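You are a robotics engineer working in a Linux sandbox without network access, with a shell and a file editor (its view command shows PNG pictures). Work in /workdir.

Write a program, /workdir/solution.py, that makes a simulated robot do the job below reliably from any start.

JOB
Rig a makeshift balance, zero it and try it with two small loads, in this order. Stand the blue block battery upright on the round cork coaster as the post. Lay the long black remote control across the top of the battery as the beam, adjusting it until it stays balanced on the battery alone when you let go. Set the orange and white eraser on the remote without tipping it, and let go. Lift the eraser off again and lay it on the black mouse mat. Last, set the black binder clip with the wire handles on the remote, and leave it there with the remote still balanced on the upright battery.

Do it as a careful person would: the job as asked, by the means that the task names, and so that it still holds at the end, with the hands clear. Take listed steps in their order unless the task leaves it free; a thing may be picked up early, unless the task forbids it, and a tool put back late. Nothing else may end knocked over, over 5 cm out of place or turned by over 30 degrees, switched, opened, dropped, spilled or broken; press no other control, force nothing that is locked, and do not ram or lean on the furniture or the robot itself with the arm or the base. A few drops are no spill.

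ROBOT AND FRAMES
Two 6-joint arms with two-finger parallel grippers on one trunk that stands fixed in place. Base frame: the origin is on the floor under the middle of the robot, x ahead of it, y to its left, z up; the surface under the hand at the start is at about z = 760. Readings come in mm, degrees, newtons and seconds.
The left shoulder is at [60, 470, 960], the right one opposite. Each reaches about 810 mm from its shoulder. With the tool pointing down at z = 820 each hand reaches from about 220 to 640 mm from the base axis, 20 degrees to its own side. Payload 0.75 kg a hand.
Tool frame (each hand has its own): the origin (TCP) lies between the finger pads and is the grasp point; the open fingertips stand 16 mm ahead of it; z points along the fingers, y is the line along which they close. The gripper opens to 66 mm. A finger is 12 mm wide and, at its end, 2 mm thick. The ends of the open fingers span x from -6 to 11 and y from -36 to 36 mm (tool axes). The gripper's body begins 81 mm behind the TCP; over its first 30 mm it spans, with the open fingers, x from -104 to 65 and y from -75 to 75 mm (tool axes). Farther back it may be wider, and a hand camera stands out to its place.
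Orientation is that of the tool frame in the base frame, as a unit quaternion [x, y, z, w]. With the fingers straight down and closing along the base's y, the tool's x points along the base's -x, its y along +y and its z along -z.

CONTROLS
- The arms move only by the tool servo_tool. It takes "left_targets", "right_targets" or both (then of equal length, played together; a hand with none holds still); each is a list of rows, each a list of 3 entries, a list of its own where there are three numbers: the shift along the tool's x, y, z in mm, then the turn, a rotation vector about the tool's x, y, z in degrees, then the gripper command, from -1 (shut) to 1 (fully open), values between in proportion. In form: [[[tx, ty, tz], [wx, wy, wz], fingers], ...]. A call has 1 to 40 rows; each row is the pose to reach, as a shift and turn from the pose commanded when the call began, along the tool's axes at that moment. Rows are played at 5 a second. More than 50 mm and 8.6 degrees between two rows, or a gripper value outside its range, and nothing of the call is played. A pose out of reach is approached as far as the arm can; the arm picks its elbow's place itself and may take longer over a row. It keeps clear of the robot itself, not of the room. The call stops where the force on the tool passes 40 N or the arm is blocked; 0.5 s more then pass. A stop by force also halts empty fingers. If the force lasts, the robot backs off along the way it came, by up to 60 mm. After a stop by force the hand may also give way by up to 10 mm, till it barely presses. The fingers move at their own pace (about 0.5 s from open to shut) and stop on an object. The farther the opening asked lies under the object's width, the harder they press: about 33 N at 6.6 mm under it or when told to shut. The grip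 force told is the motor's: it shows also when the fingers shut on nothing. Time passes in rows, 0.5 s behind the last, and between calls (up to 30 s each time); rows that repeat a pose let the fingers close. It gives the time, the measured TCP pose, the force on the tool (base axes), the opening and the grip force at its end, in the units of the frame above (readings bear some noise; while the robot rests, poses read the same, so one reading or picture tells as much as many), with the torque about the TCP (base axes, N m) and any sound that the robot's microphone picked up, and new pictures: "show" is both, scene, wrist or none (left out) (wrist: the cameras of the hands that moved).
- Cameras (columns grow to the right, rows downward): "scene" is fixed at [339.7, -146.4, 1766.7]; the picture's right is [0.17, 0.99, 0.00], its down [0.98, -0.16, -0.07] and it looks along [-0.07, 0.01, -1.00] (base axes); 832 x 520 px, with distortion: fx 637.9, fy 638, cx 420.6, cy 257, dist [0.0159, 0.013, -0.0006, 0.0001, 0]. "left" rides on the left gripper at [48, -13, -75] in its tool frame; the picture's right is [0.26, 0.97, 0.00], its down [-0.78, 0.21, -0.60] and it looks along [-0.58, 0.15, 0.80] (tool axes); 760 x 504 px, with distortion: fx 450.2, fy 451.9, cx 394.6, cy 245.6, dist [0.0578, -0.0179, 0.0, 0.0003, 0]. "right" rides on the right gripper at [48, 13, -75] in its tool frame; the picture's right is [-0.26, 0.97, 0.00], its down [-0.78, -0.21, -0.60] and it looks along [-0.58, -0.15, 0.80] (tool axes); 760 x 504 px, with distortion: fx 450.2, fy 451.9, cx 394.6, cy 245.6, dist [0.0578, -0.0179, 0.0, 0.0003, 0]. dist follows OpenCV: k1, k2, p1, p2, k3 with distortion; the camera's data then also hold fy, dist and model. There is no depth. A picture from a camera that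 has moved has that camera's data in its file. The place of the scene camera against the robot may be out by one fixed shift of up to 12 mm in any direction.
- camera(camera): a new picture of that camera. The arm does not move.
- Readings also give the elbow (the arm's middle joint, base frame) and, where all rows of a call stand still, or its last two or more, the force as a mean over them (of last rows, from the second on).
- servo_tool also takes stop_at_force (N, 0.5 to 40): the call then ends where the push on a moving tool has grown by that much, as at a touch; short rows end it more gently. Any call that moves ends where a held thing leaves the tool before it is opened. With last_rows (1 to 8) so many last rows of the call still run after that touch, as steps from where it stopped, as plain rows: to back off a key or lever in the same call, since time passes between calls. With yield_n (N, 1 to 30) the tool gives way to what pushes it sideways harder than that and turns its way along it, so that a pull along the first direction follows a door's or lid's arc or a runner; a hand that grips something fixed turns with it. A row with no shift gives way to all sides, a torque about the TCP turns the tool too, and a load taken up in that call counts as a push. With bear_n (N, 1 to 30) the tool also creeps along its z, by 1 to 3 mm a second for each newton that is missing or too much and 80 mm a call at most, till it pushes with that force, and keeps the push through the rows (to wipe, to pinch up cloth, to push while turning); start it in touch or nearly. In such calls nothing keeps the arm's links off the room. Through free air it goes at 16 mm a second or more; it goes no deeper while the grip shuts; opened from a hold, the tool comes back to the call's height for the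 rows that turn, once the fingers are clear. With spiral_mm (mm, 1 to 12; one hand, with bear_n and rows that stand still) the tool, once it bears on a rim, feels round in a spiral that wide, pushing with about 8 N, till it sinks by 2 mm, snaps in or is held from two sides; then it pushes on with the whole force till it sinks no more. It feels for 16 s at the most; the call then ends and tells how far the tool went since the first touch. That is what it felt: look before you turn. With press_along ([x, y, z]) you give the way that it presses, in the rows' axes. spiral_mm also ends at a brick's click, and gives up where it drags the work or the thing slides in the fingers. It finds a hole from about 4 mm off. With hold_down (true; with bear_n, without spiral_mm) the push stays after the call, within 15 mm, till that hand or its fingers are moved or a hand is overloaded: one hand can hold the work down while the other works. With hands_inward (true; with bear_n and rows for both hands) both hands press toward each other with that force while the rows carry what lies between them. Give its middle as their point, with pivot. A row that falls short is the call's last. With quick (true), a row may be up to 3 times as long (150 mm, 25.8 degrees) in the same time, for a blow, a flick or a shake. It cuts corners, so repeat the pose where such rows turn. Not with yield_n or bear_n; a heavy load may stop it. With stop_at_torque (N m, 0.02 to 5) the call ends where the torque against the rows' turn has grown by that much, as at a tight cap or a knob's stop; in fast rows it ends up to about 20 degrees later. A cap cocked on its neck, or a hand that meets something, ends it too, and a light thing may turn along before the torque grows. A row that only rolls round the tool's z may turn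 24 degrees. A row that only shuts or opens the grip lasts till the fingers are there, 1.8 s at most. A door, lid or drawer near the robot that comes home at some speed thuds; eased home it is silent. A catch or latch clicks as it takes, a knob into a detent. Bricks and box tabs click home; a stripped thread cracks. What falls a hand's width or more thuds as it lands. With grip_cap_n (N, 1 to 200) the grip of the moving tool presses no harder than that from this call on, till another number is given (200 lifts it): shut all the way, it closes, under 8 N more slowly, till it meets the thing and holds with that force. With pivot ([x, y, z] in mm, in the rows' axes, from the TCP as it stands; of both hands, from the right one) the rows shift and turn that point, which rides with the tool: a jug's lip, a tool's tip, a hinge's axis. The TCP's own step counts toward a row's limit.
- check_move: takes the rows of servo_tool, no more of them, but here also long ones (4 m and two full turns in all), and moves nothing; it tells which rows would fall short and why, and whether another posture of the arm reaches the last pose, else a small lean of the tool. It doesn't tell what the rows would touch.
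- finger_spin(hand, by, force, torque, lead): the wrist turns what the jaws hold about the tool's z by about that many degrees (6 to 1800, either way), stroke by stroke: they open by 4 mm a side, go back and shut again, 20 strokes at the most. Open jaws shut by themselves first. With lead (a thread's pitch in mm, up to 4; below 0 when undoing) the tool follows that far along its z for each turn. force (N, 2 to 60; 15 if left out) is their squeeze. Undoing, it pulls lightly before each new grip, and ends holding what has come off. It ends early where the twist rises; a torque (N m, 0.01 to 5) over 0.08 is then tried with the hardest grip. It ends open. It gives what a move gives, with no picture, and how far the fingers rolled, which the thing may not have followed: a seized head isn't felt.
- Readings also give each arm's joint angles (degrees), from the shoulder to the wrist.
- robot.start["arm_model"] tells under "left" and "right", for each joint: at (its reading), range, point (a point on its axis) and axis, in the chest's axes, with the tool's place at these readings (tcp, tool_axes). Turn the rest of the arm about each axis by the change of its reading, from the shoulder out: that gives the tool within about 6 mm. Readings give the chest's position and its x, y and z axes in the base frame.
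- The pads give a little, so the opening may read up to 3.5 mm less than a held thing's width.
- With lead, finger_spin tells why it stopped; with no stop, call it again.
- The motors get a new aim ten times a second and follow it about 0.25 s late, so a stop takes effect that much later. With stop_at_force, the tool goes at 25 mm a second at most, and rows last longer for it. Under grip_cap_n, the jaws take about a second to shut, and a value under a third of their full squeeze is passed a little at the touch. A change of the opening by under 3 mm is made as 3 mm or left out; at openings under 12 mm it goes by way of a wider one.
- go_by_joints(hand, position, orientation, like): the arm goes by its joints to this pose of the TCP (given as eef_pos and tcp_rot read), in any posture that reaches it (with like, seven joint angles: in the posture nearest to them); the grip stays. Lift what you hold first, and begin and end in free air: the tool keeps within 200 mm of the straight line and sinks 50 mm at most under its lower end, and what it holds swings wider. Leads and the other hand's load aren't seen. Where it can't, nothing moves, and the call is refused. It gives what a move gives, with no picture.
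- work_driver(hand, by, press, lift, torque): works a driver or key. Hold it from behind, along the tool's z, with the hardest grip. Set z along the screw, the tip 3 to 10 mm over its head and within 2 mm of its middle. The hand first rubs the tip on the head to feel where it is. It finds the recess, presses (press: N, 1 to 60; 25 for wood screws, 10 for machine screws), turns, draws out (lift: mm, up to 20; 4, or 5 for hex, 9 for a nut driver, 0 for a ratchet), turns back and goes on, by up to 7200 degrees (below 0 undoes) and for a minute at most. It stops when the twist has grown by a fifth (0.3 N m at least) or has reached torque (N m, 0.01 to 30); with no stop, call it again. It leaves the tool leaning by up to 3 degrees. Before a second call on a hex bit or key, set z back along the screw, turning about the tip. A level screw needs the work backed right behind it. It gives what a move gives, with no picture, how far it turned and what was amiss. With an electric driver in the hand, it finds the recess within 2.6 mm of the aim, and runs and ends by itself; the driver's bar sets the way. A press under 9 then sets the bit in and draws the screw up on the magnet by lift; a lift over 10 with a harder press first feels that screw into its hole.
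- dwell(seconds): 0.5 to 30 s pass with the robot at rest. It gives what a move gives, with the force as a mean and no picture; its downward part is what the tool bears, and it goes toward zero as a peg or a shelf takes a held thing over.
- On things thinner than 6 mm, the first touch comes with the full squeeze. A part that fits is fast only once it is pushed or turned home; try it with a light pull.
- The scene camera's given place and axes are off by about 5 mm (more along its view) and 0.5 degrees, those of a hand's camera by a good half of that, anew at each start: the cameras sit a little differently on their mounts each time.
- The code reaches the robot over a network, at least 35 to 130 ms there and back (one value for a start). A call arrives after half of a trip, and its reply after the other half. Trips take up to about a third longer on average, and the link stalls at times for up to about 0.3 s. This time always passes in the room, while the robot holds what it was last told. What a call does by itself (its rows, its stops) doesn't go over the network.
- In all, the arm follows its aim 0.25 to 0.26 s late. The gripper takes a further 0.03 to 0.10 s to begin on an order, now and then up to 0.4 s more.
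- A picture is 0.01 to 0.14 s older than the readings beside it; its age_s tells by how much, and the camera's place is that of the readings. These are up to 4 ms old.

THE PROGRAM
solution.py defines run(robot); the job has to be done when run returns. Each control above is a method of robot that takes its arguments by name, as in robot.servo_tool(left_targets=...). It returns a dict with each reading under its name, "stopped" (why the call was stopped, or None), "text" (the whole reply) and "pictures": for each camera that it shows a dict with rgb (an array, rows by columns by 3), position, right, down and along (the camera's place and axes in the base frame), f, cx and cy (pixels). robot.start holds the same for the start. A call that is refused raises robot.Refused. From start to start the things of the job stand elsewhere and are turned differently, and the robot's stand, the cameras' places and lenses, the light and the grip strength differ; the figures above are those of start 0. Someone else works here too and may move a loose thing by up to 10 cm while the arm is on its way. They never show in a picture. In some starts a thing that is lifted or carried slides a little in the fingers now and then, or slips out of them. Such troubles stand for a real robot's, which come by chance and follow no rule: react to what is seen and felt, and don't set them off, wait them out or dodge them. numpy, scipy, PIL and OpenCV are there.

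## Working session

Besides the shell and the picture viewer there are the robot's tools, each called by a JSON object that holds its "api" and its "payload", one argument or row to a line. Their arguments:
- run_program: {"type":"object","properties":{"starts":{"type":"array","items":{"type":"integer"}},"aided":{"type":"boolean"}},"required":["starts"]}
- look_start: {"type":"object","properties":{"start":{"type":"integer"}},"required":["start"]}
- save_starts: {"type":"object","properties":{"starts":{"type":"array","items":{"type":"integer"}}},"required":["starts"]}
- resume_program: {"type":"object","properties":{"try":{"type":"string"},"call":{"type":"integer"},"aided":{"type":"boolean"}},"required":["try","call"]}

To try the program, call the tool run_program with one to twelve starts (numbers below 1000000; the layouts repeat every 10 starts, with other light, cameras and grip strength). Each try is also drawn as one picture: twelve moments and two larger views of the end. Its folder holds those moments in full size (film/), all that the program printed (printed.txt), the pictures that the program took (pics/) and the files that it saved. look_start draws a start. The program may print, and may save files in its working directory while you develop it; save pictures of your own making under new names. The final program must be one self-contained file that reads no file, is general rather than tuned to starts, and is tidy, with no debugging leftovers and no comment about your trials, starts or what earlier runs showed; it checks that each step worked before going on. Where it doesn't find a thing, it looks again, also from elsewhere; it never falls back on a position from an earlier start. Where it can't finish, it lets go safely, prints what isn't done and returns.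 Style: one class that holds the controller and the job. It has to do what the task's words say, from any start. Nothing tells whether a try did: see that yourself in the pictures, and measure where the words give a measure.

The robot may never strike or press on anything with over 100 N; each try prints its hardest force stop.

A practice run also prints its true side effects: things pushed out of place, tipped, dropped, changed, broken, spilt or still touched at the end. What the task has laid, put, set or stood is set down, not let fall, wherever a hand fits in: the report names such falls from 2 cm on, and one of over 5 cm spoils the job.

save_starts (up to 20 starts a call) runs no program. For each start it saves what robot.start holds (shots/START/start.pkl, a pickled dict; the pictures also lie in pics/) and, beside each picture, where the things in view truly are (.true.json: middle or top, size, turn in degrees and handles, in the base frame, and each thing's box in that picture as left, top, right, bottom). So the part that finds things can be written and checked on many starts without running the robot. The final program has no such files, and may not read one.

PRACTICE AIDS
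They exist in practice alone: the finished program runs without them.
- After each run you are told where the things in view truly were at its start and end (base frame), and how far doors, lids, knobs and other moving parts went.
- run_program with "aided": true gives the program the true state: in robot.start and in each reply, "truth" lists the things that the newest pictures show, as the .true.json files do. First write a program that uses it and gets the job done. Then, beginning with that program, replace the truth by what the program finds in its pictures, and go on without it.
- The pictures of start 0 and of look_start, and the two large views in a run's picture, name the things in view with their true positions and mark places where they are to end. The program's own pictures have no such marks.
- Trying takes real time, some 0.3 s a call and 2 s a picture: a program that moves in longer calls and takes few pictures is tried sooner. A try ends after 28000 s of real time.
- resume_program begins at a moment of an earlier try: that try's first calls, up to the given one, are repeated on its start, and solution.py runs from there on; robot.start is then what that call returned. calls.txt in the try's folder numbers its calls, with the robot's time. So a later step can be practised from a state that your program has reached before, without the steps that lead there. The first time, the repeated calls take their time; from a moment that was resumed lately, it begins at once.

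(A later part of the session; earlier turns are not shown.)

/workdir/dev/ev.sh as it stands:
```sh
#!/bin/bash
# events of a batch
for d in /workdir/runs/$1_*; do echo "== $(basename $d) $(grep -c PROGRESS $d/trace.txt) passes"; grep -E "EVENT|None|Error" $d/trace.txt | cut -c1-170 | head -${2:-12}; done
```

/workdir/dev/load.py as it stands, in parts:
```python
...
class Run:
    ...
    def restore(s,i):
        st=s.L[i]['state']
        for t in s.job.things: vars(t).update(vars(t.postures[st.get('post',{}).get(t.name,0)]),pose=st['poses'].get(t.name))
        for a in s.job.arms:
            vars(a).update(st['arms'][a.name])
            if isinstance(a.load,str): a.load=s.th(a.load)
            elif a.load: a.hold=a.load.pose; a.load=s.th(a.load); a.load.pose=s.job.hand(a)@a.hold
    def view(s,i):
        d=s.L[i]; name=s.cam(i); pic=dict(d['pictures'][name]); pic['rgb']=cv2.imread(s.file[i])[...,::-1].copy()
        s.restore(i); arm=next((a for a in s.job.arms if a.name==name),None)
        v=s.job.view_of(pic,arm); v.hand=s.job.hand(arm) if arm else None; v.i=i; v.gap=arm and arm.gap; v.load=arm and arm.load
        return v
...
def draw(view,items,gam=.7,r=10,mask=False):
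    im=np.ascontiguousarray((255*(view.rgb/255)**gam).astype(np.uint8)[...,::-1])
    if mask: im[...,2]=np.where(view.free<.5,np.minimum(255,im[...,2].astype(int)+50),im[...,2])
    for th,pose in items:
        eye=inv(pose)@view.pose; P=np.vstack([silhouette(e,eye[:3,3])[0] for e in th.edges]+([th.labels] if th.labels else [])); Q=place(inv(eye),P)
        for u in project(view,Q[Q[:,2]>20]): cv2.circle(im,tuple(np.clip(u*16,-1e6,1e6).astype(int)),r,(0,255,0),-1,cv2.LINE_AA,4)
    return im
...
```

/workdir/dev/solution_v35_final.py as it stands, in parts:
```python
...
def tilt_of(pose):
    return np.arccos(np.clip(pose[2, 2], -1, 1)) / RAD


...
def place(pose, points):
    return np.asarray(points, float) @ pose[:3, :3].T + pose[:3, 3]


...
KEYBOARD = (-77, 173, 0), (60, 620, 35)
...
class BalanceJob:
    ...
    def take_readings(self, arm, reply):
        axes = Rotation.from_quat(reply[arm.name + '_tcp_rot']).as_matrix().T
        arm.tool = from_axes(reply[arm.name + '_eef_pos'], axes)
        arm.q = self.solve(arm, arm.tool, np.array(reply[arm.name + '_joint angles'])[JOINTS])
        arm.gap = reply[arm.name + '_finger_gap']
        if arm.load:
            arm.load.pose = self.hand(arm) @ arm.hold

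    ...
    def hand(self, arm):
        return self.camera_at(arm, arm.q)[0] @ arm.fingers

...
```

```bash
cd /workdir; cat src/p4_job.py
```

```text
    # ------------------------------------------------------------ finding things

    def grounded(self, thing, pose):
        """A level pose on the desk, the mat or the coaster, whichever lies under this one."""
        height = DESK
        if (abs(place(inv(self.mat.pose), pose[:3, 3])[:2]) < self.mat.size[:2] / 2).all():
            height += self.mat.top
        if thing is not self.coaster and norm((pose - self.coaster.pose)[:2, 3]) < self.coaster.size[0] / 2:
            height += self.coaster.top
        return facing((*pose[:2, 3], height), heading_of(pose))

    def uncovered(self, view, thing, pose):
        """The view without the things that lie higher than this one."""
        for other in self.things[2:]:
            if other is not thing and other.pose[2, 3] > pose[2, 3] + 5:
                view = without_box(view, other.pose, other.box)
        return view

    def likeliest(self, view, thing, centre, radius):
        """A thing's likeliest pose in a view from afar, with the clutter left out."""
        for box in CLUTTER:
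            view = without_box(view, self.mat.pose, box)
        return search(view, thing, centre, radius)[0][1]

    def room_at(self, thing, points):
        """How far points lie from the nearest thing that is neither this one nor the mat."""
        return np.min([distances(points, other.pose, other.box) for other in self.things[1:] if other is not thing], 0)

    def could_rest(self, thing, posture, pose):
        """Whether a thing could stay in this pose: level, or leaning from the ground on another thing.

        Clutter is easily taken for a thing, unless that has labels.
        """
        if posture.labels:
            return True
        if min(distances(pose[:3, 3], self.mat.pose, box) for box in CLUTTER) < 5:
            return False
        points = place(pose, filling(posture.box, 3))
        height, propped = points[:, 2].min() - DESK, self.room_at(thing, points).min() < 10
        if tilt_of(pose) < 10:
            return -5 < height < 13 or height > 45 and propped
        return -5 < height < 13 and tilt_of(pose) < 35 and propped

    def fit_at_rest(self, view, thing, posture, starts, *limits):
        """The best fit from these starts in which the thing could rest."""
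        fits = [fit(view, posture, start, *limits) for start in starts]
        _, pose = max(fits, key=lambda found: found[0] * self.could_rest(thing, posture, found[1]))
        matched, pose = refine(view, posture, pose)
        return matched * self.could_rest(thing, posture, pose), pose

    def fit_level(self, view, thing, posture, near, radius):
        """The best fit of a thing that lies level, on the ground or as high as it was."""
        ground = self.grounded(thing, near)
        found = search(view, posture, ground[:3, 3], radius)[:6]
        found += search(view, posture, found[0][1][:3, 3], 25)[:4]
        starts = [self.grounded(thing, pose) for _, pose in found]
        if near[2, 3] > ground[2, 3] + 20:
            starts += [near] + [pose for _, pose in search(view, posture, near[:3, 3], radius)[:4]]
        return self.fit_at_rest(view, thing, posture, starts, LYING)

    def fit_leaning(self, view, thing, posture, near, radius):
        """The best fit of a thing that leans on something. Being freer, it has to match better."""
        ground = self.grounded(thing, near)
        leans = [(0, 0), (-25, 0), (25, 0), (0, -12), (0, 12), (0, -24), (0, 24)]
        tilts = [frame((0, 0, 4 + np.abs(lean) @ posture.size[1::-1] * RAD / 2), (*lean, 0)) for lean in leans]
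        starts = [pose for tilt in tilts for _, pose in search(view, posture, ground[:3, 3], radius, tilt)[:4]]
        matched, pose = self.fit_at_rest(view, thing, posture, starts, LEANING, (20, 12, 7, 4, 3))
        return matched * (matched > 0.67), pose

    def spot(self, view, thing, near, radius):
        """Whether the view shows a thing within radius of a pose. If so, its pose and posture are taken over."""
        view = self.uncovered(view, thing, near)
        for method in (self.fit_level, self.fit_leaning):
            fits = [(*method(view, thing, posture, near, radius), posture) for posture in thing.postures]
            matched, pose, posture = max(fits, key=lambda found: found[0] - found[2].enough + 0.1 * (found is fits[0]))
            if matched > posture.enough:
                vars(thing).update(vars(posture), pose=pose)
                return True
        return False

    def still_there(self, view, thing, within=5):
        """Whether the view shows a thing near its last pose. If so, the new pose is taken over."""
        view = self.uncovered(view, thing, thing.pose)
        matched, pose = refine(view, thing, thing.pose)
        matched = max(matched, fit(view, thing, pose, MISJUDGED, (4, 3, 3))[0])
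        if matched < thing.least or norm((pose - thing.pose)[:3, 3]) > within:
            return False
        thing.pose = pose
        return True

    def guesses(self, thing):
        """Where to look for a thing, and from how far aside: at its last place, then farther afield."""
        yield thing.pose, 0
        yield thing.pose, 30
        for arm in self.arms:
            self.rest(arm)
        ground = self.grounded(thing, thing.pose)
        yield self.likeliest(self.look(), thing, ground[:3, 3], 200), -20
        for centre, way in product((ground, self.mat.pose), range(0, 360, 60)):
            yield facing(centre[:3, 3], way) @ frame((90, 0, 0)), 0

    def overlook(self, arm, thing, point, swing=0):
        """A pose of the hand from which all of a thing shows, if it lies at this point."""
        return self.vantage(arm, point, self.outward(arm, point) + swing, 5, 120 + 0.4 * thing.size[0])

    def locate(self, arm, thing):
        """Finds a thing with a hand's camera, and goes on until it has seen it from close by."""
        for guess, swing in self.guesses(thing):
            arm.opening = 66
            for _ in range(3):
                point = guess[:3, 3]
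                goal = self.overlook(arm, thing, point, swing)
                if self.strain(arm, goal) > 400:
                    break
                self.travel(arm, goal)
                if not self.spot(self.look(arm), thing, guess, 110):
                    break
                guess = thing.pose
                if norm(guess[:3, 3] - point) < 30:
                    return
        raise RuntimeError(f'the {thing.name} was not found')

    # ------------------------------------------------------------ taking and setting down

    def reach_for(self, arm, thing, grip):
        """Brings the open fingers round a thing, and sees to it that it is between them."""
        clear = thing.top - thing.grip
        arm.opening = thing.size[1] + 14
        above = [thing.pose @ raised(grip, clear + 20, back) for back in (18, 12, 6)]
        self.travel(arm, max(above, key=lambda hand: min(self.leeway(arm, hand), 9)))
        if self.still_there(self.look(arm), thing, 10):
            for height, tolerance in ((clear + 8, (2.5, 1.5, 3)), (5, (2, 1, 2)), (0, (1.5, 0.6, 0.8))):
                self.settle(arm, thing.pose @ raised(grip, height), tolerance)
            if self.still_there(self.look(arm), thing, 4):
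                return
        raise RuntimeError(f'the {thing.name} is not where it was')

    def take(self, arm, thing, targets):
        """Picks a thing up in a way that suits one of the targets. Gives that target."""
        cost, grip, target = self.plan(arm, thing, targets)
        if cost > 900:
            raise RuntimeError(f'the fingers cannot get at the {thing.name}')
        self.reach_for(arm, thing, grip)
        if thing is self.remote and thing.pose[2, 3] < DESK + 5:  # its round sides need the deepest hold
            self.lower_to_touch(arm, thing.pose @ raised(grip, -3))
        self.set_fingers(arm, 0, grip_cap_n=thing.force + abs(grip[0, 3]) / 3)
        held = inv(self.hand(arm)) @ thing.pose
        pitch = np.arctan2(held[0, 2], held[2, 2]) / RAD
        arm.hold = frame(held[:3, 3] * (1, 0, 1), (0, pitch, 0)) @ frame(turn=(0, 0, 180 * (held[1, 1] < 0)))
        arm.load, thing.support = thing, None
        if thing.origin is None:
            thing.origin = thing.pose
        if not self.holds(arm):
            self.let_go(arm)
            raise RuntimeError(f'the fingers did not close on the sides of the {thing.name}')
        self.move(arm, raised(self.hand(arm), HOVER), 5)
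        self.check_load(arm)
        return target

    @staticmethod
    def holds(arm):
        return abs(arm.gap + 1 - arm.load.size[1]) < 3

    def check_load(self, arm):
        """Looks whether the load has slid in the fingers, and if so, how it lies in them now.

        The camera looks along the clip, so it cannot tell how far that has slid lengthwise.
        """
        load, view = arm.load, self.look(arm)
        if not self.holds(arm):
            raise RuntimeError(f'the {load.name} has slipped')
        matched, pose = fit(view, load, load.pose, FAST)
        if norm((pose - load.pose)[:3, 3]) > 2:
            matched = share(view, load, load.pose)
        tips = frame(inv(arm.hold)[:3, 3])
        for spread in [SINKING] if load is self.clip else [SLIDING, PIVOTING]:
            shifts, pitches = ([0, -0.8 * free, 0.8 * free] if free > 1 else [0] for free in spread[::4])
            starts = [load.pose @ tips @ frame((x, 0, z), (0, pitch, 0)) @ inv(tips)
                      for x, z, pitch in product(shifts, (0, -4), pitches)]
            better, pose = best_fit(view, load, starts, spread)
            if better > matched + 0.15:
                matched, arm.hold, load.pose = better, inv(self.hand(arm)) @ pose, pose
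        if matched < 0.8 * load.least:
            raise RuntimeError(f'the {load.name} has slid too far in the fingers')
        return view

    def check_load_and_support(self, arm, support):
        """Looks at the load in the fingers, and at what is to bear it."""
        view = self.check_load(arm)
        if support is self.mat:
            return
        if not self.still_there(view if arm is self.right else self.look(self.right), support):
            raise RuntimeError(f'the {support.name} has moved')

    def over_beam(self, load):
        return rests_on(self.remote, self.battery) and norm((load.pose - self.remote.pose)[:2, 3]) < 25

    def bring(self, arm, target):
        """Carries the load low to just above a target: round the keyboard, and down as soon as it is off the beam."""
        lane, goal = place(self.mat.pose, LANE), raised(target, HOVER) @ inv(arm.hold)
        if arm is self.left and (arm.load.pose[1, 3] > lane[1]) != (target[1, 3] > lane[1]):
            hand = facing(lane, self.outward(arm, lane) + 180 * (arm.hold[1, 1] < 0)) @ inv(arm.hold)
            self.travel(arm, raised(hand, self.carrying_height(arm, hand) - hand[2, 3]))
        elif arm is self.right and self.over_beam(arm.load) and target[2, 3] < self.remote.pose[2, 3]:
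            hand = raised(self.hand(arm), 0, back=80)
            self.travel(arm, raised(hand, self.clear_height(arm, [hand], goal[2, 3]) - hand[2, 3]))
        self.travel(arm, goal)

    def set_down(self, arm, target, support, tolerance):
        """Lowers the load until the support bears it, and lets go if it is then at the target."""
        seat = inv(support.pose) @ target
        for _ in range(5):
            self.bring(arm, target)
            self.check_load_and_support(arm, support)
            if arm is self.right:
                target = support.pose @ seat
            goal, way = target @ inv(arm.hold), self.shoulder_way(arm)
            self.settle(arm, raised(goal, 8), (2, 1.5, 2))
            self.settle(arm, frame(way * 4 / way[2]) @ goal, (*tolerance, 1))
            self.lower_to_touch(arm, goal)
            self.check_load_and_support(arm, support)
            if (abs(self.miss(arm, target @ inv(arm.hold))) < (*2.5 * np.array(tolerance), 5)).all():
                load = arm.load
                self.let_go(arm)
                load.pose, load.support = raised(load.pose, target[2, 3] - load.pose[2, 3]), support
                return
        raise RuntimeError(f'the {arm.load.name} could not be set down on the {support.name}')

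    def let_go(self, arm):
        """Opens the fingers a little, and lifts them straight up until they are clear."""
        load, arm.load = arm.load, None
        self.set_fingers(arm, min(max(arm.gap, load.size[1]) + 12, 66))
        self.move(arm, raised(self.hand(arm), load.top - load.grip + 20), 6)

    def clear_hands(self):
        """Puts down what a hand still holds, and takes both hands away."""
        for arm in sorted(self.arms, key=lambda arm: bool(arm.load)):
            load = arm.load
            if load:
                self.set_fingers(arm, 0)
            if load and arm.gap > 3:
                target = min(self.parking(load), key=lambda pose: self.strain(arm, pose @ inv(arm.hold), load))
                self.bring(arm, target)
                self.move(arm, raised(target, 8) @ inv(arm.hold), 6)
                self.lower_to_touch(arm, target @ inv(arm.hold))
                self.let_go(arm)
            elif load:
                arm.load = None
                level = facing((*load.pose[:2, 3], top_of(self.remote)[2]), heading_of(load.pose))
                load.pose = level if self.over_beam(load) else self.grounded(load, load.pose)
            self.move(arm, raised(self.hand(arm), np.clip(CRUISE - self.hand(arm)[2, 3], 0, 60)), 10)
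            self.rest(arm)

    # ------------------------------------------------------------ putting things right

    def free_spot(self, thing):
        """A point on the near half of the mat, well away from all other things."""
        grid = np.array(list(product(range(-90, 1, 15), range(-45, 91, 15), [self.mat.top])))
        spots = place(self.mat.pose, grid)
        return spots[(np.minimum(self.room_at(thing, spots), 70) - 0.1 * norm(grid, axis=1)).argmax()]

    def parking(self, thing):
        """Poses in which a thing is out of the way: the remote where it first lay, all else on the bare mat."""
        if thing is self.remote:
            return both_ways(thing.origin)
        poses = all_ways(self.free_spot(thing))
        rooms = [self.room_at(thing, place(pose, filling(thing.box, 4))).min() for pose in poses]
        return [pose for pose, room in zip(poses, rooms) if room >= min(max(rooms), 10)]

    def shift(self, arm, thing, targets):
        """Takes a thing to one of these places on the ground."""
        self.set_down(arm, self.take(arm, thing, targets), self.mat, (3, 3))

    def put_aside(self, thing):
        """Finds a thing that is in the way, and parks it."""
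        arm, other = self.arms if thing is self.remote else self.arms[::-1]
        self.rest(other)
        self.locate(arm, thing)
        self.shift(arm, thing, self.parking(thing))
        self.rest(self.left)

    def raise_battery(self):
        """Lays the toppled battery on the bare mat with its terminals to the left, and stands it up from there."""
        arm, battery, spot = self.right, self.battery, self.free_spot(self.battery)
        ready = facing(spot, self.outward(arm, spot) + 90)
        self.shift(arm, battery, both_ways(ready))
        self.locate(arm, battery)
        view = self.look(arm)
        battery.pose = max(both_ways(battery.pose), key=lambda pose: glint(view, battery, pose))
        if battery.pose[:3, 0] @ ready[:3, 0] < 0:
            self.shift(arm, battery, [ready])
        self.shift(arm, battery, [pose @ inv(battery.upright) for pose in both_ways(ready)])
        vars(battery).update(vars(BATTERY), pose=self.grounded(battery, battery.pose @ battery.upright))

    # ------------------------------------------------------------ the job

    @staticmethod
    def across(support):
        return both_ways(facing(top_of(support), heading_of(support.pose) + 90))

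    def post_heading(self):
        """The battery's heading that puts its terminals in line with the left arm, which lays the beam."""
        return self.outward(self.left, self.coaster.pose[:3, 3]) + 90

    def stand_battery(self):
        """From a tight place, the battery is first taken out by its broad faces."""
        arm, battery = self.right, self.battery
        self.locate(arm, self.coaster)
        self.locate(arm, battery)
        targets = both_ways(facing(top_of(self.coaster), self.post_heading()))
        if battery.upright is not None:
            self.raise_battery()
        elif self.plan(arm, battery, targets)[0] > 300:
            vars(battery).update(vars(TURNED_BATTERY), pose=battery.pose @ frame(turn=(0, 0, 90)))
            self.shift(arm, battery, self.parking(battery))
        else:
            self.set_down(arm, self.take(arm, battery, targets), self.coaster, (2, 2))

    def lay_remote(self):
        """The left hand measures the post from where it will lay the beam, while the right one keeps watch."""
        self.rest(self.right)
        _, grip, target = self.plan(self.left, self.remote, self.across(self.battery))
        middle = place(self.battery.pose, self.battery.size * (0, 0, 0.5))
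        laying, aside = facing(middle, heading_of(target @ grip), tilt_of(grip)), inv(self.left.fingers)[1, 3]
        for distance in (55, 80, 110):
            self.travel(self.left, laying @ frame((-distance / 2, -aside, distance)))
            if self.still_there(self.look(self.left), self.battery, 10):
                break
        else:
            raise RuntimeError('the left hand does not see the battery')
        self.locate(self.left, self.remote)
        target = self.take(self.left, self.remote, self.across(self.battery))
        self.bring(self.left, target)
        self.travel(self.right, self.vantage(self.right, middle, self.post_heading(), 35, 180))
        self.set_down(self.left, target, self.battery, (2, 0.5))
        self.rest(self.left)

    def move_load(self, load, targets, support, tolerance):
        """Takes a load to one of the targets. Where the beam bars the way to it, that comes off first."""
        self.locate(self.right, load)
        _, grip, _ = self.plan(self.right, load, targets)
        balls = hand_balls(load.pose @ grip, load.size[1] + 14)
        if load.pose[2, 3] < self.remote.pose[2, 3] and clearance(balls, self.remote.pose, self.remote.box) < 0:
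            self.put_aside(self.remote)
            self.put_aside(load)
        else:
            self.set_down(self.right, self.take(self.right, load, targets), support, tolerance)

    def set_eraser(self):
        self.move_load(self.eraser, self.across(self.remote), self.remote, (1, 1.5))

    def remove_eraser(self):
        self.move_load(self.eraser, self.parking(self.eraser), self.mat, (3, 3))

    def set_clip(self):
        self.move_load(self.clip, [pose @ CLIP_SEAT for pose in self.across(self.remote)], self.remote, (1, 1.5))

    def seen_on(self, thing, support):
        """Whether a thing was set down on a support, and is seen to be still there."""
        if thing.support is support:
            self.locate(self.right, thing)
            thing.support = support if rests_on(thing, support) else None
        return thing.support is support

    def progress(self):
        """How many steps are done, as the cameras show it now."""
        if not self.calibrated:
            return 0
        if not self.seen_on(self.remote, self.battery):
            self.clear_coaster()
            stands = self.seen_on(self.battery, self.coaster)
            return 2 if stands and abs(wrap(heading_of(self.battery.pose) - self.post_heading(), 180)) < 15 else 1
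        self.eraser_tried = self.eraser_tried or self.seen_on(self.eraser, self.remote)
        if not self.eraser_tried:
            return 3
        if not self.seen_on(self.eraser, self.mat):
            return 4
        return 6 if self.seen_on(self.clip, self.remote) else 5

    def post_stands(self):
        self.travel(self.right, self.overlook(self.right, self.battery, top_of(self.coaster)))
        return self.battery.support is self.coaster and self.still_there(self.look(self.right), self.battery)

    def clear_coaster(self):
        """With the beam down, the loads have to be tried anew, and what has fallen near the post has to go."""
        self.eraser_tried = False
        for load in (self.eraser, self.clip):
            if load.pose[2, 3] > DESK + 50:
                load.pose, load.support = self.grounded(load, load.pose), None
        for thing in (self.remote, self.eraser, self.clip):
            if thing.origin is not None:
                distance = distances(top_of(self.coaster), thing.pose, thing.box)
                if distance < 40 or thing is self.remote and distance < 110 and not self.post_stands():
                    self.put_aside(thing)

    def run(self):
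        """Does the first step that is still open, until none is left or the setbacks do not end."""
        troubles = RuntimeError, ValueError, cv2.error, self.robot.Refused
        actions = [self.survey, self.stand_battery, self.lay_remote, self.set_eraser, self.remove_eraser, self.set_clip]
        done = setbacks = 0
        for _ in range(TRIES):
            try:
                if setbacks:
                    self.clear_hands()
                done = self.progress()
                if done == len(STEPS):
                    break
                actions[done]()
                setbacks = 0
            except troubles as trouble:
                print(f'Setback: {trouble}')
                setbacks += 1
                if setbacks == SETBACKS_IN_A_ROW:
                    break
        try:
            self.clear_hands()
        except troubles as trouble:
            print(f'The hands could not be taken away: {trouble}')
        print('The job is done.' if done == len(STEPS) else 'Not done: ' + '; '.join(STEPS[done:]) + '.')


def run(robot):
    BalanceJob(robot).run()
```

```bash
cd /workdir; ls runs/035_start215 runs/035_start215/film; dev/ev.sh 035 | head -80; cat dev/load.py
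```

```text
runs/035_start215:
calls.txt
film
film.png
log.pkl
pics
printed.txt
solution.py
trace.txt

runs/035_start215/film:
00_0s.png
01_32s.png
02_70s.png
03_96s.png
04_128s.png
05_189s.png
06_238s.png
07_342s.png
08_432s.png
09_535s.png
10_743s.png
11_784s.png
== 035_start210 7 passes
EVENT 167 373s SLID eraser [-2.0 -1.0 -5.0] tilt 0>1 yaw -90.0>-143.0 at [432.0, -55.0, 853.0]
EVENT 168 373s refit eraser [ 1.2 -0.3 -5.7 -0.3 -2.1 -0.7]
== 035_start211 7 passes
EVENT 262 565s refit binder clip [ 1.0 -0.1 -1.1  0.3  0.2  0.3]
== 035_start212 7 passes
EVENT 220 472s SLID eraser [-3.0 -2.0  2.0] tilt 0>1 yaw -143.0>180.0 at [471.0, -189.0, 789.0]
== 035_start213 8 passes
EVENT 123 268s SLID remote control [-2.0 -0.0 -4.0] tilt 0>0 yaw 13.0>14.0 at [284.0, 124.0, 794.0]
EVENT 129 291s refit remote control [-0.7 -0.3 -4.4 -0.1 -0.0  0.2]
EVENT 242 518s MOVED binder clip [  1.0  65.0   0.0] tilt 0>0 yaw 0.0>1.0 at [331.0, -95.0, 771.0]
243   518   measure right binder clip 0.03 None
EVENT 268 583s SLID binder clip [-1.0 -0.0 -6.0] tilt 0>2 yaw 1.0>1.0 at [331.0, -94.0, 782.0]
EVENT 269 583s refit binder clip [-0.7 -0.2 -3.7  0.2  2.5  0.3]
EVENT 276 604s SLID binder clip [-0.0 -1.0 -0.0] tilt 2>3 yaw 1.0>-58.0 at [441.0, -52.0, 841.0]
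== 035_start214 7 passes
EVENT 131 296s SLID remote control [-0.0 -1.0 -7.0] tilt 0>0 yaw -172.0>-142.0 at [429.0, -11.0, 839.0]
EVENT 135 305s refit remote control [ 0.7  0.2 -6.2 -0.1 -0.3  0.2]
== 035_start215 9 passes
EVENT 115 255s MOVED remote control [ 22.0  62.0   0.0] tilt 0>0 yaw -179.0>-179.0 at [358.0, 226.0, 769.0]
116   255   measure left remote control 0.28 None
EVENT 142 336s STOP stopped in row 6 (left hand): the force on the tool passed its limit at 40 N (the readings are from after the 
EVENT 178 432s STOP stopped in row 7 (left hand): the force on the tool passed its limit at 40 N (the readings are from after the 
EVENT 200 502s STOP stopped in row 4 (left hand): the force on the tool passed its limit at 40 N (the readings are from after the 
EVENT 259 673s STOP stopped in row 6 (left hand): the force on the tool passed its limit at 40 N (the readings are from after the 
== 035_start216 7 passes
EVENT 215 446s refit eraser [ 0.3 -0.4 -2.7 -0.1 -0.7 -0.7]
== 035_start217 7 passes
== 035_start218 7 passes
== 035_start219 10 passes
EVENT 76 178s STOP stopped in row 13 (right hand): the held thing left the tool; the commanded pose is now the measured one
EVENT 76 178s SLID battery [-14.0  -6.0 -22.0] tilt 0>35 yaw -90.0>-77.0 at [463.0, -133.0, 791.0]
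EVENT 79 185s MOVED battery [-27.0  15.0 -19.0] tilt 35>90 yaw -77.0>-158.0 at [436.0, -118.0, 772.0]
EVENT 136 317s refit battery [ -0.8   0.2   2.6   0.0 -17.0  -0.1]
EVENT 136 317s SLID battery [-1.0  0.0  0.0] tilt 90>90 yaw 34.0>34.0 at [471.0, -192.0, 787.0]
EVENT 137 327s SLID battery [ 0.0 -1.0 -0.0] tilt 73>94 yaw 34.0>-5.0 at [471.0, -178.0, 786.0]
EVENT 138 335s SLID battery [-1.0 -1.0  0.0] tilt 81>102 yaw -5.0>-89.0 at [467.0, -172.0, 788.0]
EVENT 139 344s SLID battery [ 2.0 -1.0 -0.0] tilt 97>107 yaw -89.0>-144.0 at [469.0, -185.0, 787.0]
EVENT 145 354s SLID battery [ 1.0 -0.0  1.0] tilt 107>99 yaw -144.0>-145.0 at [470.0, -186.0, 775.0]
EVENT 147 356s SLID battery [-0.0  0.0  0.0] tilt 99>95 yaw -145.0>-145.0 at [470.0, -186.0, 774.0]
EVENT 152 360s SLID battery [ 0.0 -0.0  0.0] tilt 95>90 yaw -145.0>-146.0 at [470.0, -187.0, 772.0]
EVENT 158 364s refit battery [ 3.5 -0.3 -0.4 -0.1 -0.3  0.8]
== 035_start220 8 passes
EVENT 112 250s MOVED remote control [ 11.0 -28.0   0.0] tilt 0>0 yaw 175.0>175.0 at [301.0, 140.0, 769.0]
113   250   measure left remote control 0.37 None
== 035_start221 8 passes
EVENT 110 248s MOVED remote control [ 23.0  31.0   0.0] tilt 0>0 yaw 5.0>5.0 at [297.0, 236.0, 769.0]
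111   248   measure left remote control 0.19 None
import sys,pickle,json,time,glob,os,re
exec(''.join(open(f).read() for f in sorted(glob.glob('/workdir/src/p[0-9]*.py'))))
sys.path.insert(0,'/workdir/dev'); from mont import mont
np.set_printoptions(suppress=True,linewidth=190,precision=2,floatmode='fixed',sign=' ')
TN={'mouse mat':'mouse mat','coaster':'coaster','battery':'block battery','remote control':'remote control','eraser':'eraser','binder clip':'binder clip'}
ERASER=POSTURES[4][0]
class Run:
    def __init__(s,run):
        s.name=run; s.dir='/workdir/runs/'+run; s.L=pickle.load(open(s.dir+'/log.pkl','rb'))
        files=[f for f in sorted(glob.glob(s.dir+'/pics/*.png'),key=lambda f:int(os.path.basename(f).split('_')[0])) if not os.path.basename(f).startswith('000')]
        s.idx=[i for i,d in enumerate(s.L) if i and d.get('pictures')]
        files=files[len(files)-len(s.idx):]
        s.file=dict(zip(s.idx,files)); s.job=BalanceJob(Record(start=s.L[0]))
        t=open(s.dir+'/trace.txt').read(); s.trace=t
        m=re.search(r'(\d+) +\d+ frame off \[(.*?)\] (\S+)',t); s.cal=int(m.group(1)) if m else 0
        s.after=[i for i in s.idx if i>s.cal]; s.off=np.eye(4)
        if s.after and m:
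            st=s.L[s.after[0]]['state']; c=s.raw(COASTER,s.cal)
            if c is not None: s.off=frame(st['poses']['coaster'][:3,3],(0,0,float(m.group(3))))@frame(-c[:3,3])
    def th(s,n): return next(t for t in s.job.things if t.name==getattr(n,'name',n))
    def cam(s,i): return list(s.L[i]['pictures'])[0]
    def rec(s,n,i):
        for d in s.L[i::-1]:
            for t in d.get('truth') or []:
                if t['name']==TN[n.name]: return t
    def fresh(s,n,i): return any(t['name']==TN[n.name] for t in s.L[i].get('truth') or [])
    def raw(s,n,i):
        t=s.rec(n,i)
        if t is None: return None
        p=facing([*t['centre'][:2],t['centre'][2]-t['size'][2]/2],t['yaw']+(180 if n.name=='eraser' else 90))
        return p@frame((-15,0,0)) if n.name=='binder clip' else p
    def true(s,n,i): return s.off@s.raw(n,i)
    def restore(s,i):
        st=s.L[i]['state']
        for t in s.job.things: vars(t).update(vars(t.postures[st.get('post',{}).get(t.name,0)]),pose=st['poses'].get(t.name))
        for a in s.job.arms:
            vars(a).update(st['arms'][a.name])
            if isinstance(a.load,str): a.load=s.th(a.load)
            elif a.load: a.hold=a.load.pose; a.load=s.th(a.load); a.load.pose=s.job.hand(a)@a.hold
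    def view(s,i):
        d=s.L[i]; name=s.cam(i); pic=dict(d['pictures'][name]); pic['rgb']=cv2.imread(s.file[i])[...,::-1].copy()
        s.restore(i); arm=next((a for a in s.job.arms if a.name==name),None)
        v=s.job.view_of(pic,arm); v.hand=s.job.hand(arm) if arm else None; v.i=i; v.gap=arm and arm.gap; v.load=arm and arm.load
        return v
    def where(s,pat):
        return sorted({int(l.split()[0]) for l in s.trace.splitlines() if re.search(pat,l) and l.split()[0].isdigit()})
def draw(view,items,gam=.7,r=10,mask=False):
    im=np.ascontiguousarray((255*(view.rgb/255)**gam).astype(np.uint8)[...,::-1])
    if mask: im[...,2]=np.where(view.free<.5,np.minimum(255,im[...,2].astype(int)+50),im[...,2])
    for th,pose in items:
        eye=inv(pose)@view.pose; P=np.vstack([silhouette(e,eye[:3,3])[0] for e in th.edges]+([th.labels] if th.labels else [])); Q=place(inv(eye),P)
        for u in project(view,Q[Q[:,2]>20]): cv2.circle(im,tuple(np.clip(u*16,-1e6,1e6).astype(int)),r,(0,255,0),-1,cv2.LINE_AA,4)
    return im
def crop(im,view,p,w=130,h=None,k=2):
    u=project(view,place(inv(view.pose),p)); h=h or w
    return cv2.resize(cv2.getRectSubPix(im,(2*w,2*h),tuple(map(float,u))),None,fx=k,fy=k,interpolation=cv2.INTER_CUBIC)
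OLD=('012_start0','013_start1','013_start2','013_start3','013_start4','013_start6')
```

View /workdir/runs/035_start215/film.png

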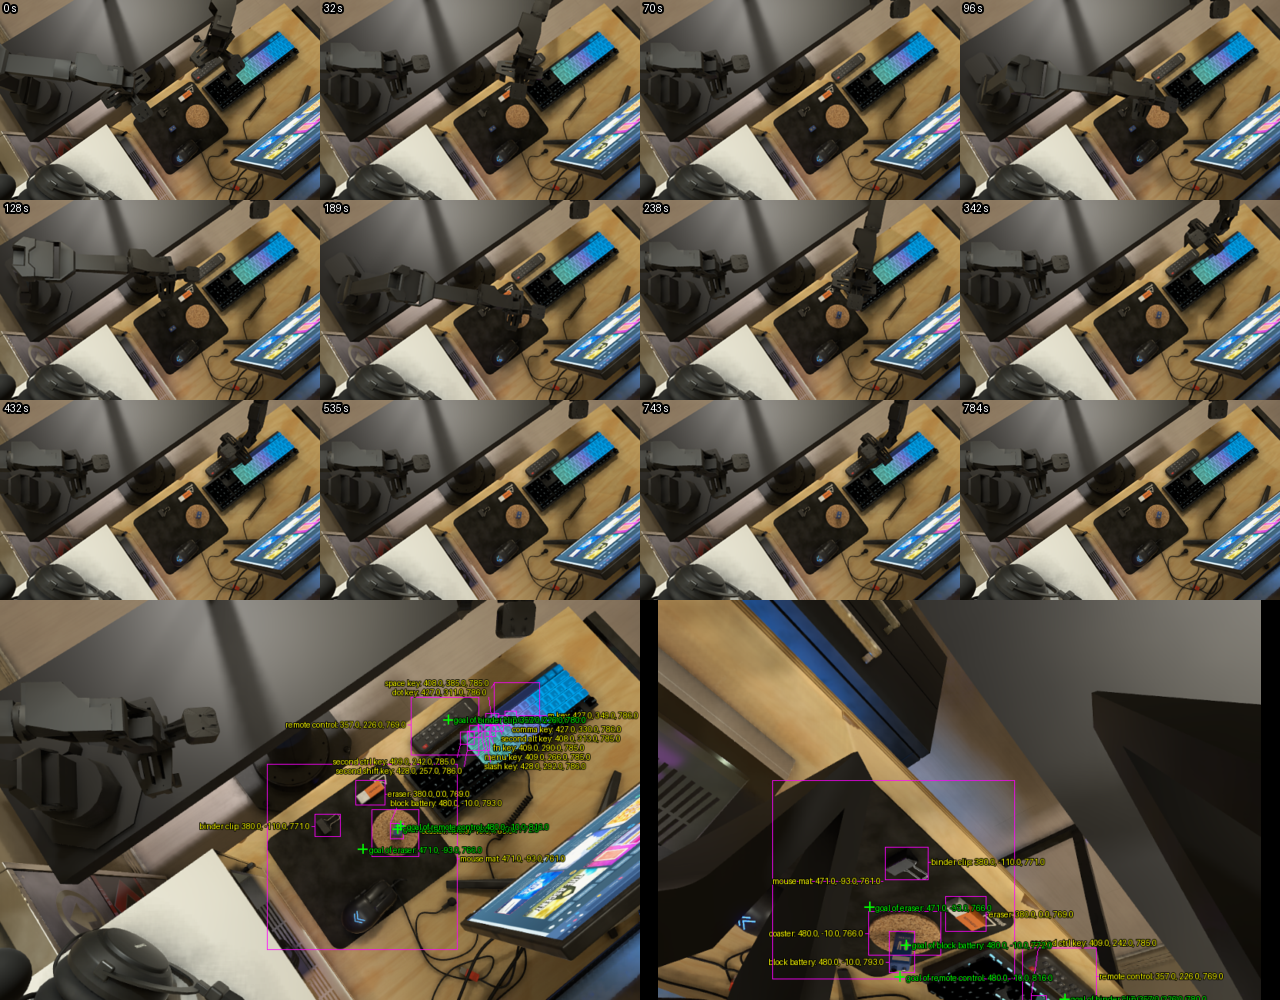

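```bash
cd /workdir; awk '$1>=110 && $1<=205 || /EVENT/' runs/035_start215/trace.txt | cut -c1-200 | head -120; cat dev/harness.py | head -120
```

```text
110   235   measure left battery 0.88 at [483.1  -5.8 768.8] 42 tilt 0.1 | true-est [ 0.6 -1.7  0.1] yaw 0 tilt 0
113   243   spot left remote control 0.97/0.93 at [ 339.6  165.7  760.3] -88 tilt 0.1 | true-est [-0.8  0.1  0.2] yaw -1 tilt 0
113   243 plan remote control 0.00 cost 9 lean 24 heading -88>-48 strain 0 0
EVENT 115 255s MOVED remote control [ 22.0  62.0   0.0] tilt 0>0 yaw -179.0>-179.0 at [358.0, 226.0, 769.0]
116   255   measure left remote control 0.28 None
116   255 clear hands
123   277   spot right battery 0.92/0.50/0.50 at [484.8  -7.2 769.1] 42 tilt 0.1 | true-est [ 0.3  0.5 -0.1] yaw 1 tilt 0
123   277 PROGRESS 2
124   287 plan remote control 0.00 cost 9 lean 24 heading -88>-48 strain 0 0
127   297   measure left battery 0.85 at [483.5  -5.9 769.0] 42 tilt 0.1 | true-est [ 0.4 -1.4  0.0] yaw 0 tilt 0
130   305   spot left remote control 0.94/0.69 at [ 361.3  228.6  760.2] -88 tilt 0.1 | true-est [ 0.0  0.0  0.3] yaw -0 tilt 0
132   311   spot left remote control 0.96/0.65 at [ 361.0  228.1  760.1] -88 tilt 0.1 | true-est [-0.5  0.3  0.4] yaw -0 tilt 0
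132   311 plan remote control 0.00 cost 195 lean 24 heading -88>-48 strain 186 0
135   323   measure left remote control 0.80 at [ 360.0  227.1  760.5] -88 tilt 0.1 | true-est [-1.4  1.4 -0.0] yaw -0 tilt 0
EVENT 142 336s STOP stopped in row 6 (left hand): the force on the tool passed its limit at 40 N (the readings are from after the 
142   336 clear hands
149   358   spot right battery 0.99/0.55/0.49 at [484.9  -7.1 769.4] 41 tilt 0.1 | true-est [ 0.1  0.5 -0.4] yaw 1 tilt 0
149   358 PROGRESS 2
151   369 plan remote control 0.00 cost 143 lean 24 heading -88>-49 strain 134 0
154   378   measure left battery 0.82 at [483.0  -5.7 769.1] 42 tilt 0.1 | true-est [ 0.6 -1.8 -0.1] yaw 0 tilt 0
157   387   spot left remote control 0.97/0.59 at [ 360.8  228.3  759.9] -88 tilt 0.1 | true-est [-0.3  0.5  0.6] yaw -1 tilt 0
157   387 plan remote control 0.00 cost 204 lean 24 heading -88>-48 strain 195 0
160   398   measure left remote control 0.83 at [ 360.1  227.4  760.3] -88 tilt 0.1 | true-est [-1.2  1.3  0.2] yaw -0 tilt 0
EVENT 178 432s STOP stopped in row 7 (left hand): the force on the tool passed its limit at 40 N (the readings are from after the 
178   432 clear hands
185   454   spot right battery 0.91/0.51/0.50 at [484.4  -7.3 768.9] 42 tilt 0.1 | true-est [ 0.6  0.2  0.1] yaw 1 tilt 0
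185   454 PROGRESS 2
187   464 plan remote control 0.00 cost 159 lean 24 heading -88>-48 strain 150 0
190   474   measure left battery 0.84 at [483.3  -6.0 768.8] 42 tilt 0.1 | true-est [ 0.6 -1.4  0.2] yaw 0 tilt 0
193   482   spot left remote control 0.93/0.70 at [ 360.9  228.3  760.1] -88 tilt 0.1 | true-est [-0.3  0.4  0.4] yaw -0 tilt 0
193   482 plan remote control 0.00 cost 187 lean 24 heading -88>-48 strain 178 0
196   494   measure left remote control 0.87 at [ 360.1  227.6  760.4] -88 tilt 0.1 | true-est [-1.0  1.3  0.1] yaw -0 tilt 0
EVENT 200 502s STOP stopped in row 4 (left hand): the force on the tool passed its limit at 40 N (the readings are from after the 
200   502 clear hands
EVENT 259 673s STOP stopped in row 6 (left hand): the force on the tool passed its limit at 40 N (the readings are from after the 


# ======== dev harness ========
import pickle, traceback, time
np.set_printoptions(suppress=True,linewidth=250,precision=1,floatmode='fixed',sign=' ',legacy='1.25')
TN={'mouse mat':'mouse mat','coaster':'coaster','battery':'block battery','remote control':'remote control','eraser':'eraser','binder clip':'binder clip'}
def snapshot(job):
    return dict(poses={t.name:t.pose for t in job.things},post={t.name:([k for k,p in enumerate(t.postures) if p.edges is t.edges]+[0])[0] for t in job.things},flags=(job.calibrated,job.eraser_tried),
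                arms={a.name:dict(vars(a),load=a.load and a.load.name,lead=dict(a.lead)) for a in job.arms})
class Spy:
    def __init__(s,r):
        s.r=r; s.start=r.start; s.Refused=r.Refused; s.log=[dict(r.start,call='start')]; s.truth={}; s.f=open('trace.txt','w'); s.clock=0; s.job=None; s.ref={}; s.events=[]; s.upd(r.start)
    def event(s,*w):
        line='%d %.0fs '%(len(s.log)-1,s.clock)+' '.join(str(x) for x in w); s.events.append(line); print('EVENT',line,file=s.f,flush=True)
    def upd(s,o):
        for t in o.get('truth') or []:
            if t['name'] in TN.values(): s.truth[t['name']]=dict(t,n=len(s.log)-1)
    def watch(s):
        j=s.job
        for th in j.things:
            t=s.truth.get(TN[th.name])
            if t is None or t['n']!=len(s.log)-1: continue
            arm=next((a for a in j.arms if a.load is th),None); c=place(j.off,t['centre']); key=arm and arm.name; tl=t['tilt']
            if arm:
                h=j.hand(arm); c=place(inv(h),c); tl=round(tl-tilt_of(h@arm.hold))
            old=s.ref.get(th.name)
            if old is None or old[0]!=key: s.ref[th.name]=(key,c,tl,t['yaw']); continue
            if norm(c-old[1])>4 or abs(tl-old[2])>3:
                s.event('SLID' if arm else 'MOVED',th.name,(c-old[1]).round(0),'tilt %s>%s yaw %s>%s'%(old[2],t['tilt'],old[3],t['yaw']),'at',t['centre']); s.ref[th.name]=(key,c,tl,t['yaw'])
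    def __getattr__(s,k):
        def f(**kw):
            if s.job and s.job.calibrated and s.job.ready: s.watch()
            o=getattr(s.r,k)(**kw); d={a:b for a,b in o.items() if a!='text'}; d['call']=k; d['kw']=kw
            if s.job: d['state']=snapshot(s.job)
            s.log.append(d); s.upd(o); s.clock=o.get('clock',s.clock)
            if o.get('stopped'): s.event('STOP',o['stopped'][:110])
            for l in o['text'].splitlines():
                if 'sound' in l or 'hear' in l or 'short' in l: s.event('TEXT',l[:150])
            return o
        return f
_best_fit,_fit=best_fit,fit; LAST=[]
def best_fit(*a):
    r=_best_fit(*a); LAST.append(r[0]); return r
class Dev(BalanceJob):
    off=np.eye(4); ready=False
    def note(s,*w):
        print('%3d %5.0f'%(len(s.robot.log)-1,s.robot.clock),*[('%.2f'%x if isinstance(x,(float,np.floating)) else x) for x in w],file=s.robot.f,flush=True)
    def tp(s,n):
        t=s.robot.truth.get(TN[n.name])
        if t is None: return None
        p=facing([*t['centre'][:2],t['centre'][2]-t['size'][2]/2],t['yaw']+(180 if n is s.eraser else 90))
        return p@frame((-15,0,0)) if n is s.clip else p
    def err(s,th,pose):
        if pose is None: return 'None'
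        t=s.robot.truth.get(TN[th.name]); o='at %s %.0f tilt %.1f'%(pose[:3,3],heading_of(pose),tilt_of(pose))
        if t is None or t['n']<len(s.robot.log)-1: return o
        d=inv(pose)@s.off@s.tp(th); return o+' | true-est %s yaw %.0f tilt %s'%(d[:3,3],wrap(heading_of(d),180),t['tilt'])
    def survey(s):
        super().survey(); s.ready=True
        for a in s.arms: s.note(a.name,a.errors,numbers(inv(TOOL_TO_HAND)@a.mount@a.fingers))
        s.note('views',len(s.survey_views),[(round(share(v,s.mat,s.mat.pose),2),round(share(v,s.coaster,s.coaster.pose),2)) for v in s.survey_views])
        if s.robot.truth:
            c=s.tp(s.coaster); y=wrap(heading_of(s.mat.pose)+1.2,180)
            s.off=frame(s.coaster.pose[:3,3],(0,0,y))@frame(-c[:3,3]); s.note('frame off',(s.coaster.pose-c)[:3,3],y)
    def still_there(s,view,th,*a,**k):
        r=super().still_there(view,th,*a,**k); s.note('  measure',view.arm and view.arm.name,th.name,LAST[-1],s.err(th,th.pose if r else None)); return r
    def spot(s,view,th,*a,**k):
        n=len(LAST); r=super().spot(view,th,*a,**k); s.note('  spot',view.arm and view.arm.name,th.name,'/'.join('%.2f'%x for x in LAST[n:]),s.err(th,th.pose if r else None)); return r
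    def plan(s,arm,th,targets):
        c,g,t=super().plan(arm,th,targets); s.note('plan',th.name,g[0,3],'cost %.0f'%c,'lean %.0f heading %.0f>%.0f strain %.0f %.0f'%(-np.arcsin(np.clip(-g[2,0],-1,1))/RAD,heading_of(th.pose@g),heading_of(t@g),s.strain(arm,th.pose@g,th),s.strain(arm,t@g,th))); return c,g,t
    def check_load(s,arm):
        old=arm.hold; th=arm.load; LAST.append(-1.)
        try: v=super().check_load(arm)
        finally: s.note('  load',th.name,'gap',arm.gap,'loose',LAST[-1],s.err(th,th.pose))
        s.note('     tight',fit(v,th,s.hand(arm)@old,FAST)[0])
        if arm.hold is not old: s.robot.event('refit',th.name,numbers(inv(old)@arm.hold))
        return v
    def lower_to_touch(s,arm,goal):
        n=len(s.robot.log); h=s.miss(arm,goal); super().lower_to_touch(arm,goal); s.note('touch',len(s.robot.log)-n,'steps',h,'>',s.miss(arm,goal))
    def progress(s):
        r=super().progress(); s.note('PROGRESS',r); return r
    def clear_hands(s):
        s.note('clear hands'); super().clear_hands()
def run(robot):
    spy=Spy(robot); job=Dev(spy); spy.job=job; t0=time.time()
    try: job.run()
    except Quit: pass
    except Exception: traceback.print_exc(); traceback.print_exc(file=spy.f)
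    finally:
        print('calls',len(spy.log),'pictures',sum(1 for d in spy.log if d.get('pictures')),'real %.0f s'%(time.time()-t0),'events',len(spy.events)); spy.f.close()
        for d in spy.log:
            for p in (d.get('pictures') or {}).values(): p['rgb']=None
        pickle.dump(spy.log,open('log.pkl','wb'))
# ---- fault injection: DROP = {layout key: (thing, part of the carry, extra lean)}
DROP={}; ONLY_VIEWS=False
_travel=BalanceJob.travel
def travel(s,arm,goal):
    plan=getattr(s,'drop',None)
    if plan and arm.load and arm.load.name==plan[0] and norm((goal-s.hand(arm))[:2,3])>25:
      if plan[5]: s.drop=plan[:5]+(plan[5]-1,)
      else:
        s.drop=None; start=s.hand(arm); k=plan[1]; h=max(start[2,3],goal[2,3])
        p=start[:3,3]*(1-k)+goal[:3,3]*k; p[2]=h+plan[3]
        _travel(s,arm,facing(p,heading_of(start)+k*wrap(heading_of(goal)-heading_of(start))+plan[4],tilt_of(start)+plan[2]))
        s.robot.event('INJECT',plan); s.set_fingers(arm,66); s.set_fingers(arm,0); views(s,arm); raise RuntimeError('injected drop')
    _travel(s,arm,goal)
Dev.travel=travel
_init=BalanceJob.__init__
def init(s,robot):
    _init(s,robot); key=round(robot.start['right_eef_pos'][0],1)
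    print('key',key); s.drop=DROP.get(key)
Dev.__init__=init

class Quit(Exception): pass
def views(s,arm):
    if not ONLY_VIEWS: return
    th=arm.load; s.clear_hands(); s.look(); s.note('truth',s.robot.truth[TN[th.name]])
    p=place(s.off,s.robot.truth[TN[th.name]]['centre'])
    for a in (s.right,s.left):
        for swing,d in ((0,120+.4*th.size[0]),(45,120),(-45,120),(0,50)):
```

```bash
cd /workdir; cat > dev/t215.py <<'E'
exec(open('/workdir/dev/load.py').read())
R=Run('035_start215'); j=R.job
print(R.off)
for i in range(133,144):
    d=R.L[i]; R.restore(i+1 if i+1<len(R.L) else i)
    R.restore(i)
    a=j.left; j.take_readings(a,d); h=j.hand(a)
    print(i,d['call'],d.get('stopped') and 'STOP',d['left_contact_force'],d['left_finger_gap'],h[:3,3],'tilt %.1f'%tilt_of(h), 'rel', place(inv(j.remote.pose),h[:3,3]))
for t in R.L[135]['truth']: print(t)
print(j.mat.pose, place(j.mat.pose,KEYBOARD))
ims=[]
for i in (132,135):
    v=R.view(i); ims.append(draw(v,[(j.remote,j.remote.pose)],gam=.6))
cv2.imwrite('pics/t215.png',np.hstack(ims))
E
python3 dev/t215.py
```

```text
[[ 1.00 -0.01  0.00  4.64]
 [ 0.01  1.00  0.00  0.58]
 [ 0.00  0.00  1.00 -0.00]
 [ 0.00  0.00  0.00  1.00]]
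133 servo_tool None [-7.1, 2.8, -2.5] 60.1 [ 359.18  247.57  885.63] tilt 24.1 rel [-19.46  -1.36 125.57]
134 servo_tool None [1.4, 0.0, 1.6] 60.1 [ 361.22  243.59  797.58] tilt 24.4 rel [-15.47   0.64  37.53]Traceback (most recent call last):
  File "/workdir/dev/t215.py", line 7, in <module>
    a=j.left; j.take_readings(a,d); h=j.hand(a)
              ~~~~~~~~~~~~~~~^^^^^
  File "<string>", line 529, in take_readings
KeyError: 'left_tcp_rot'
```

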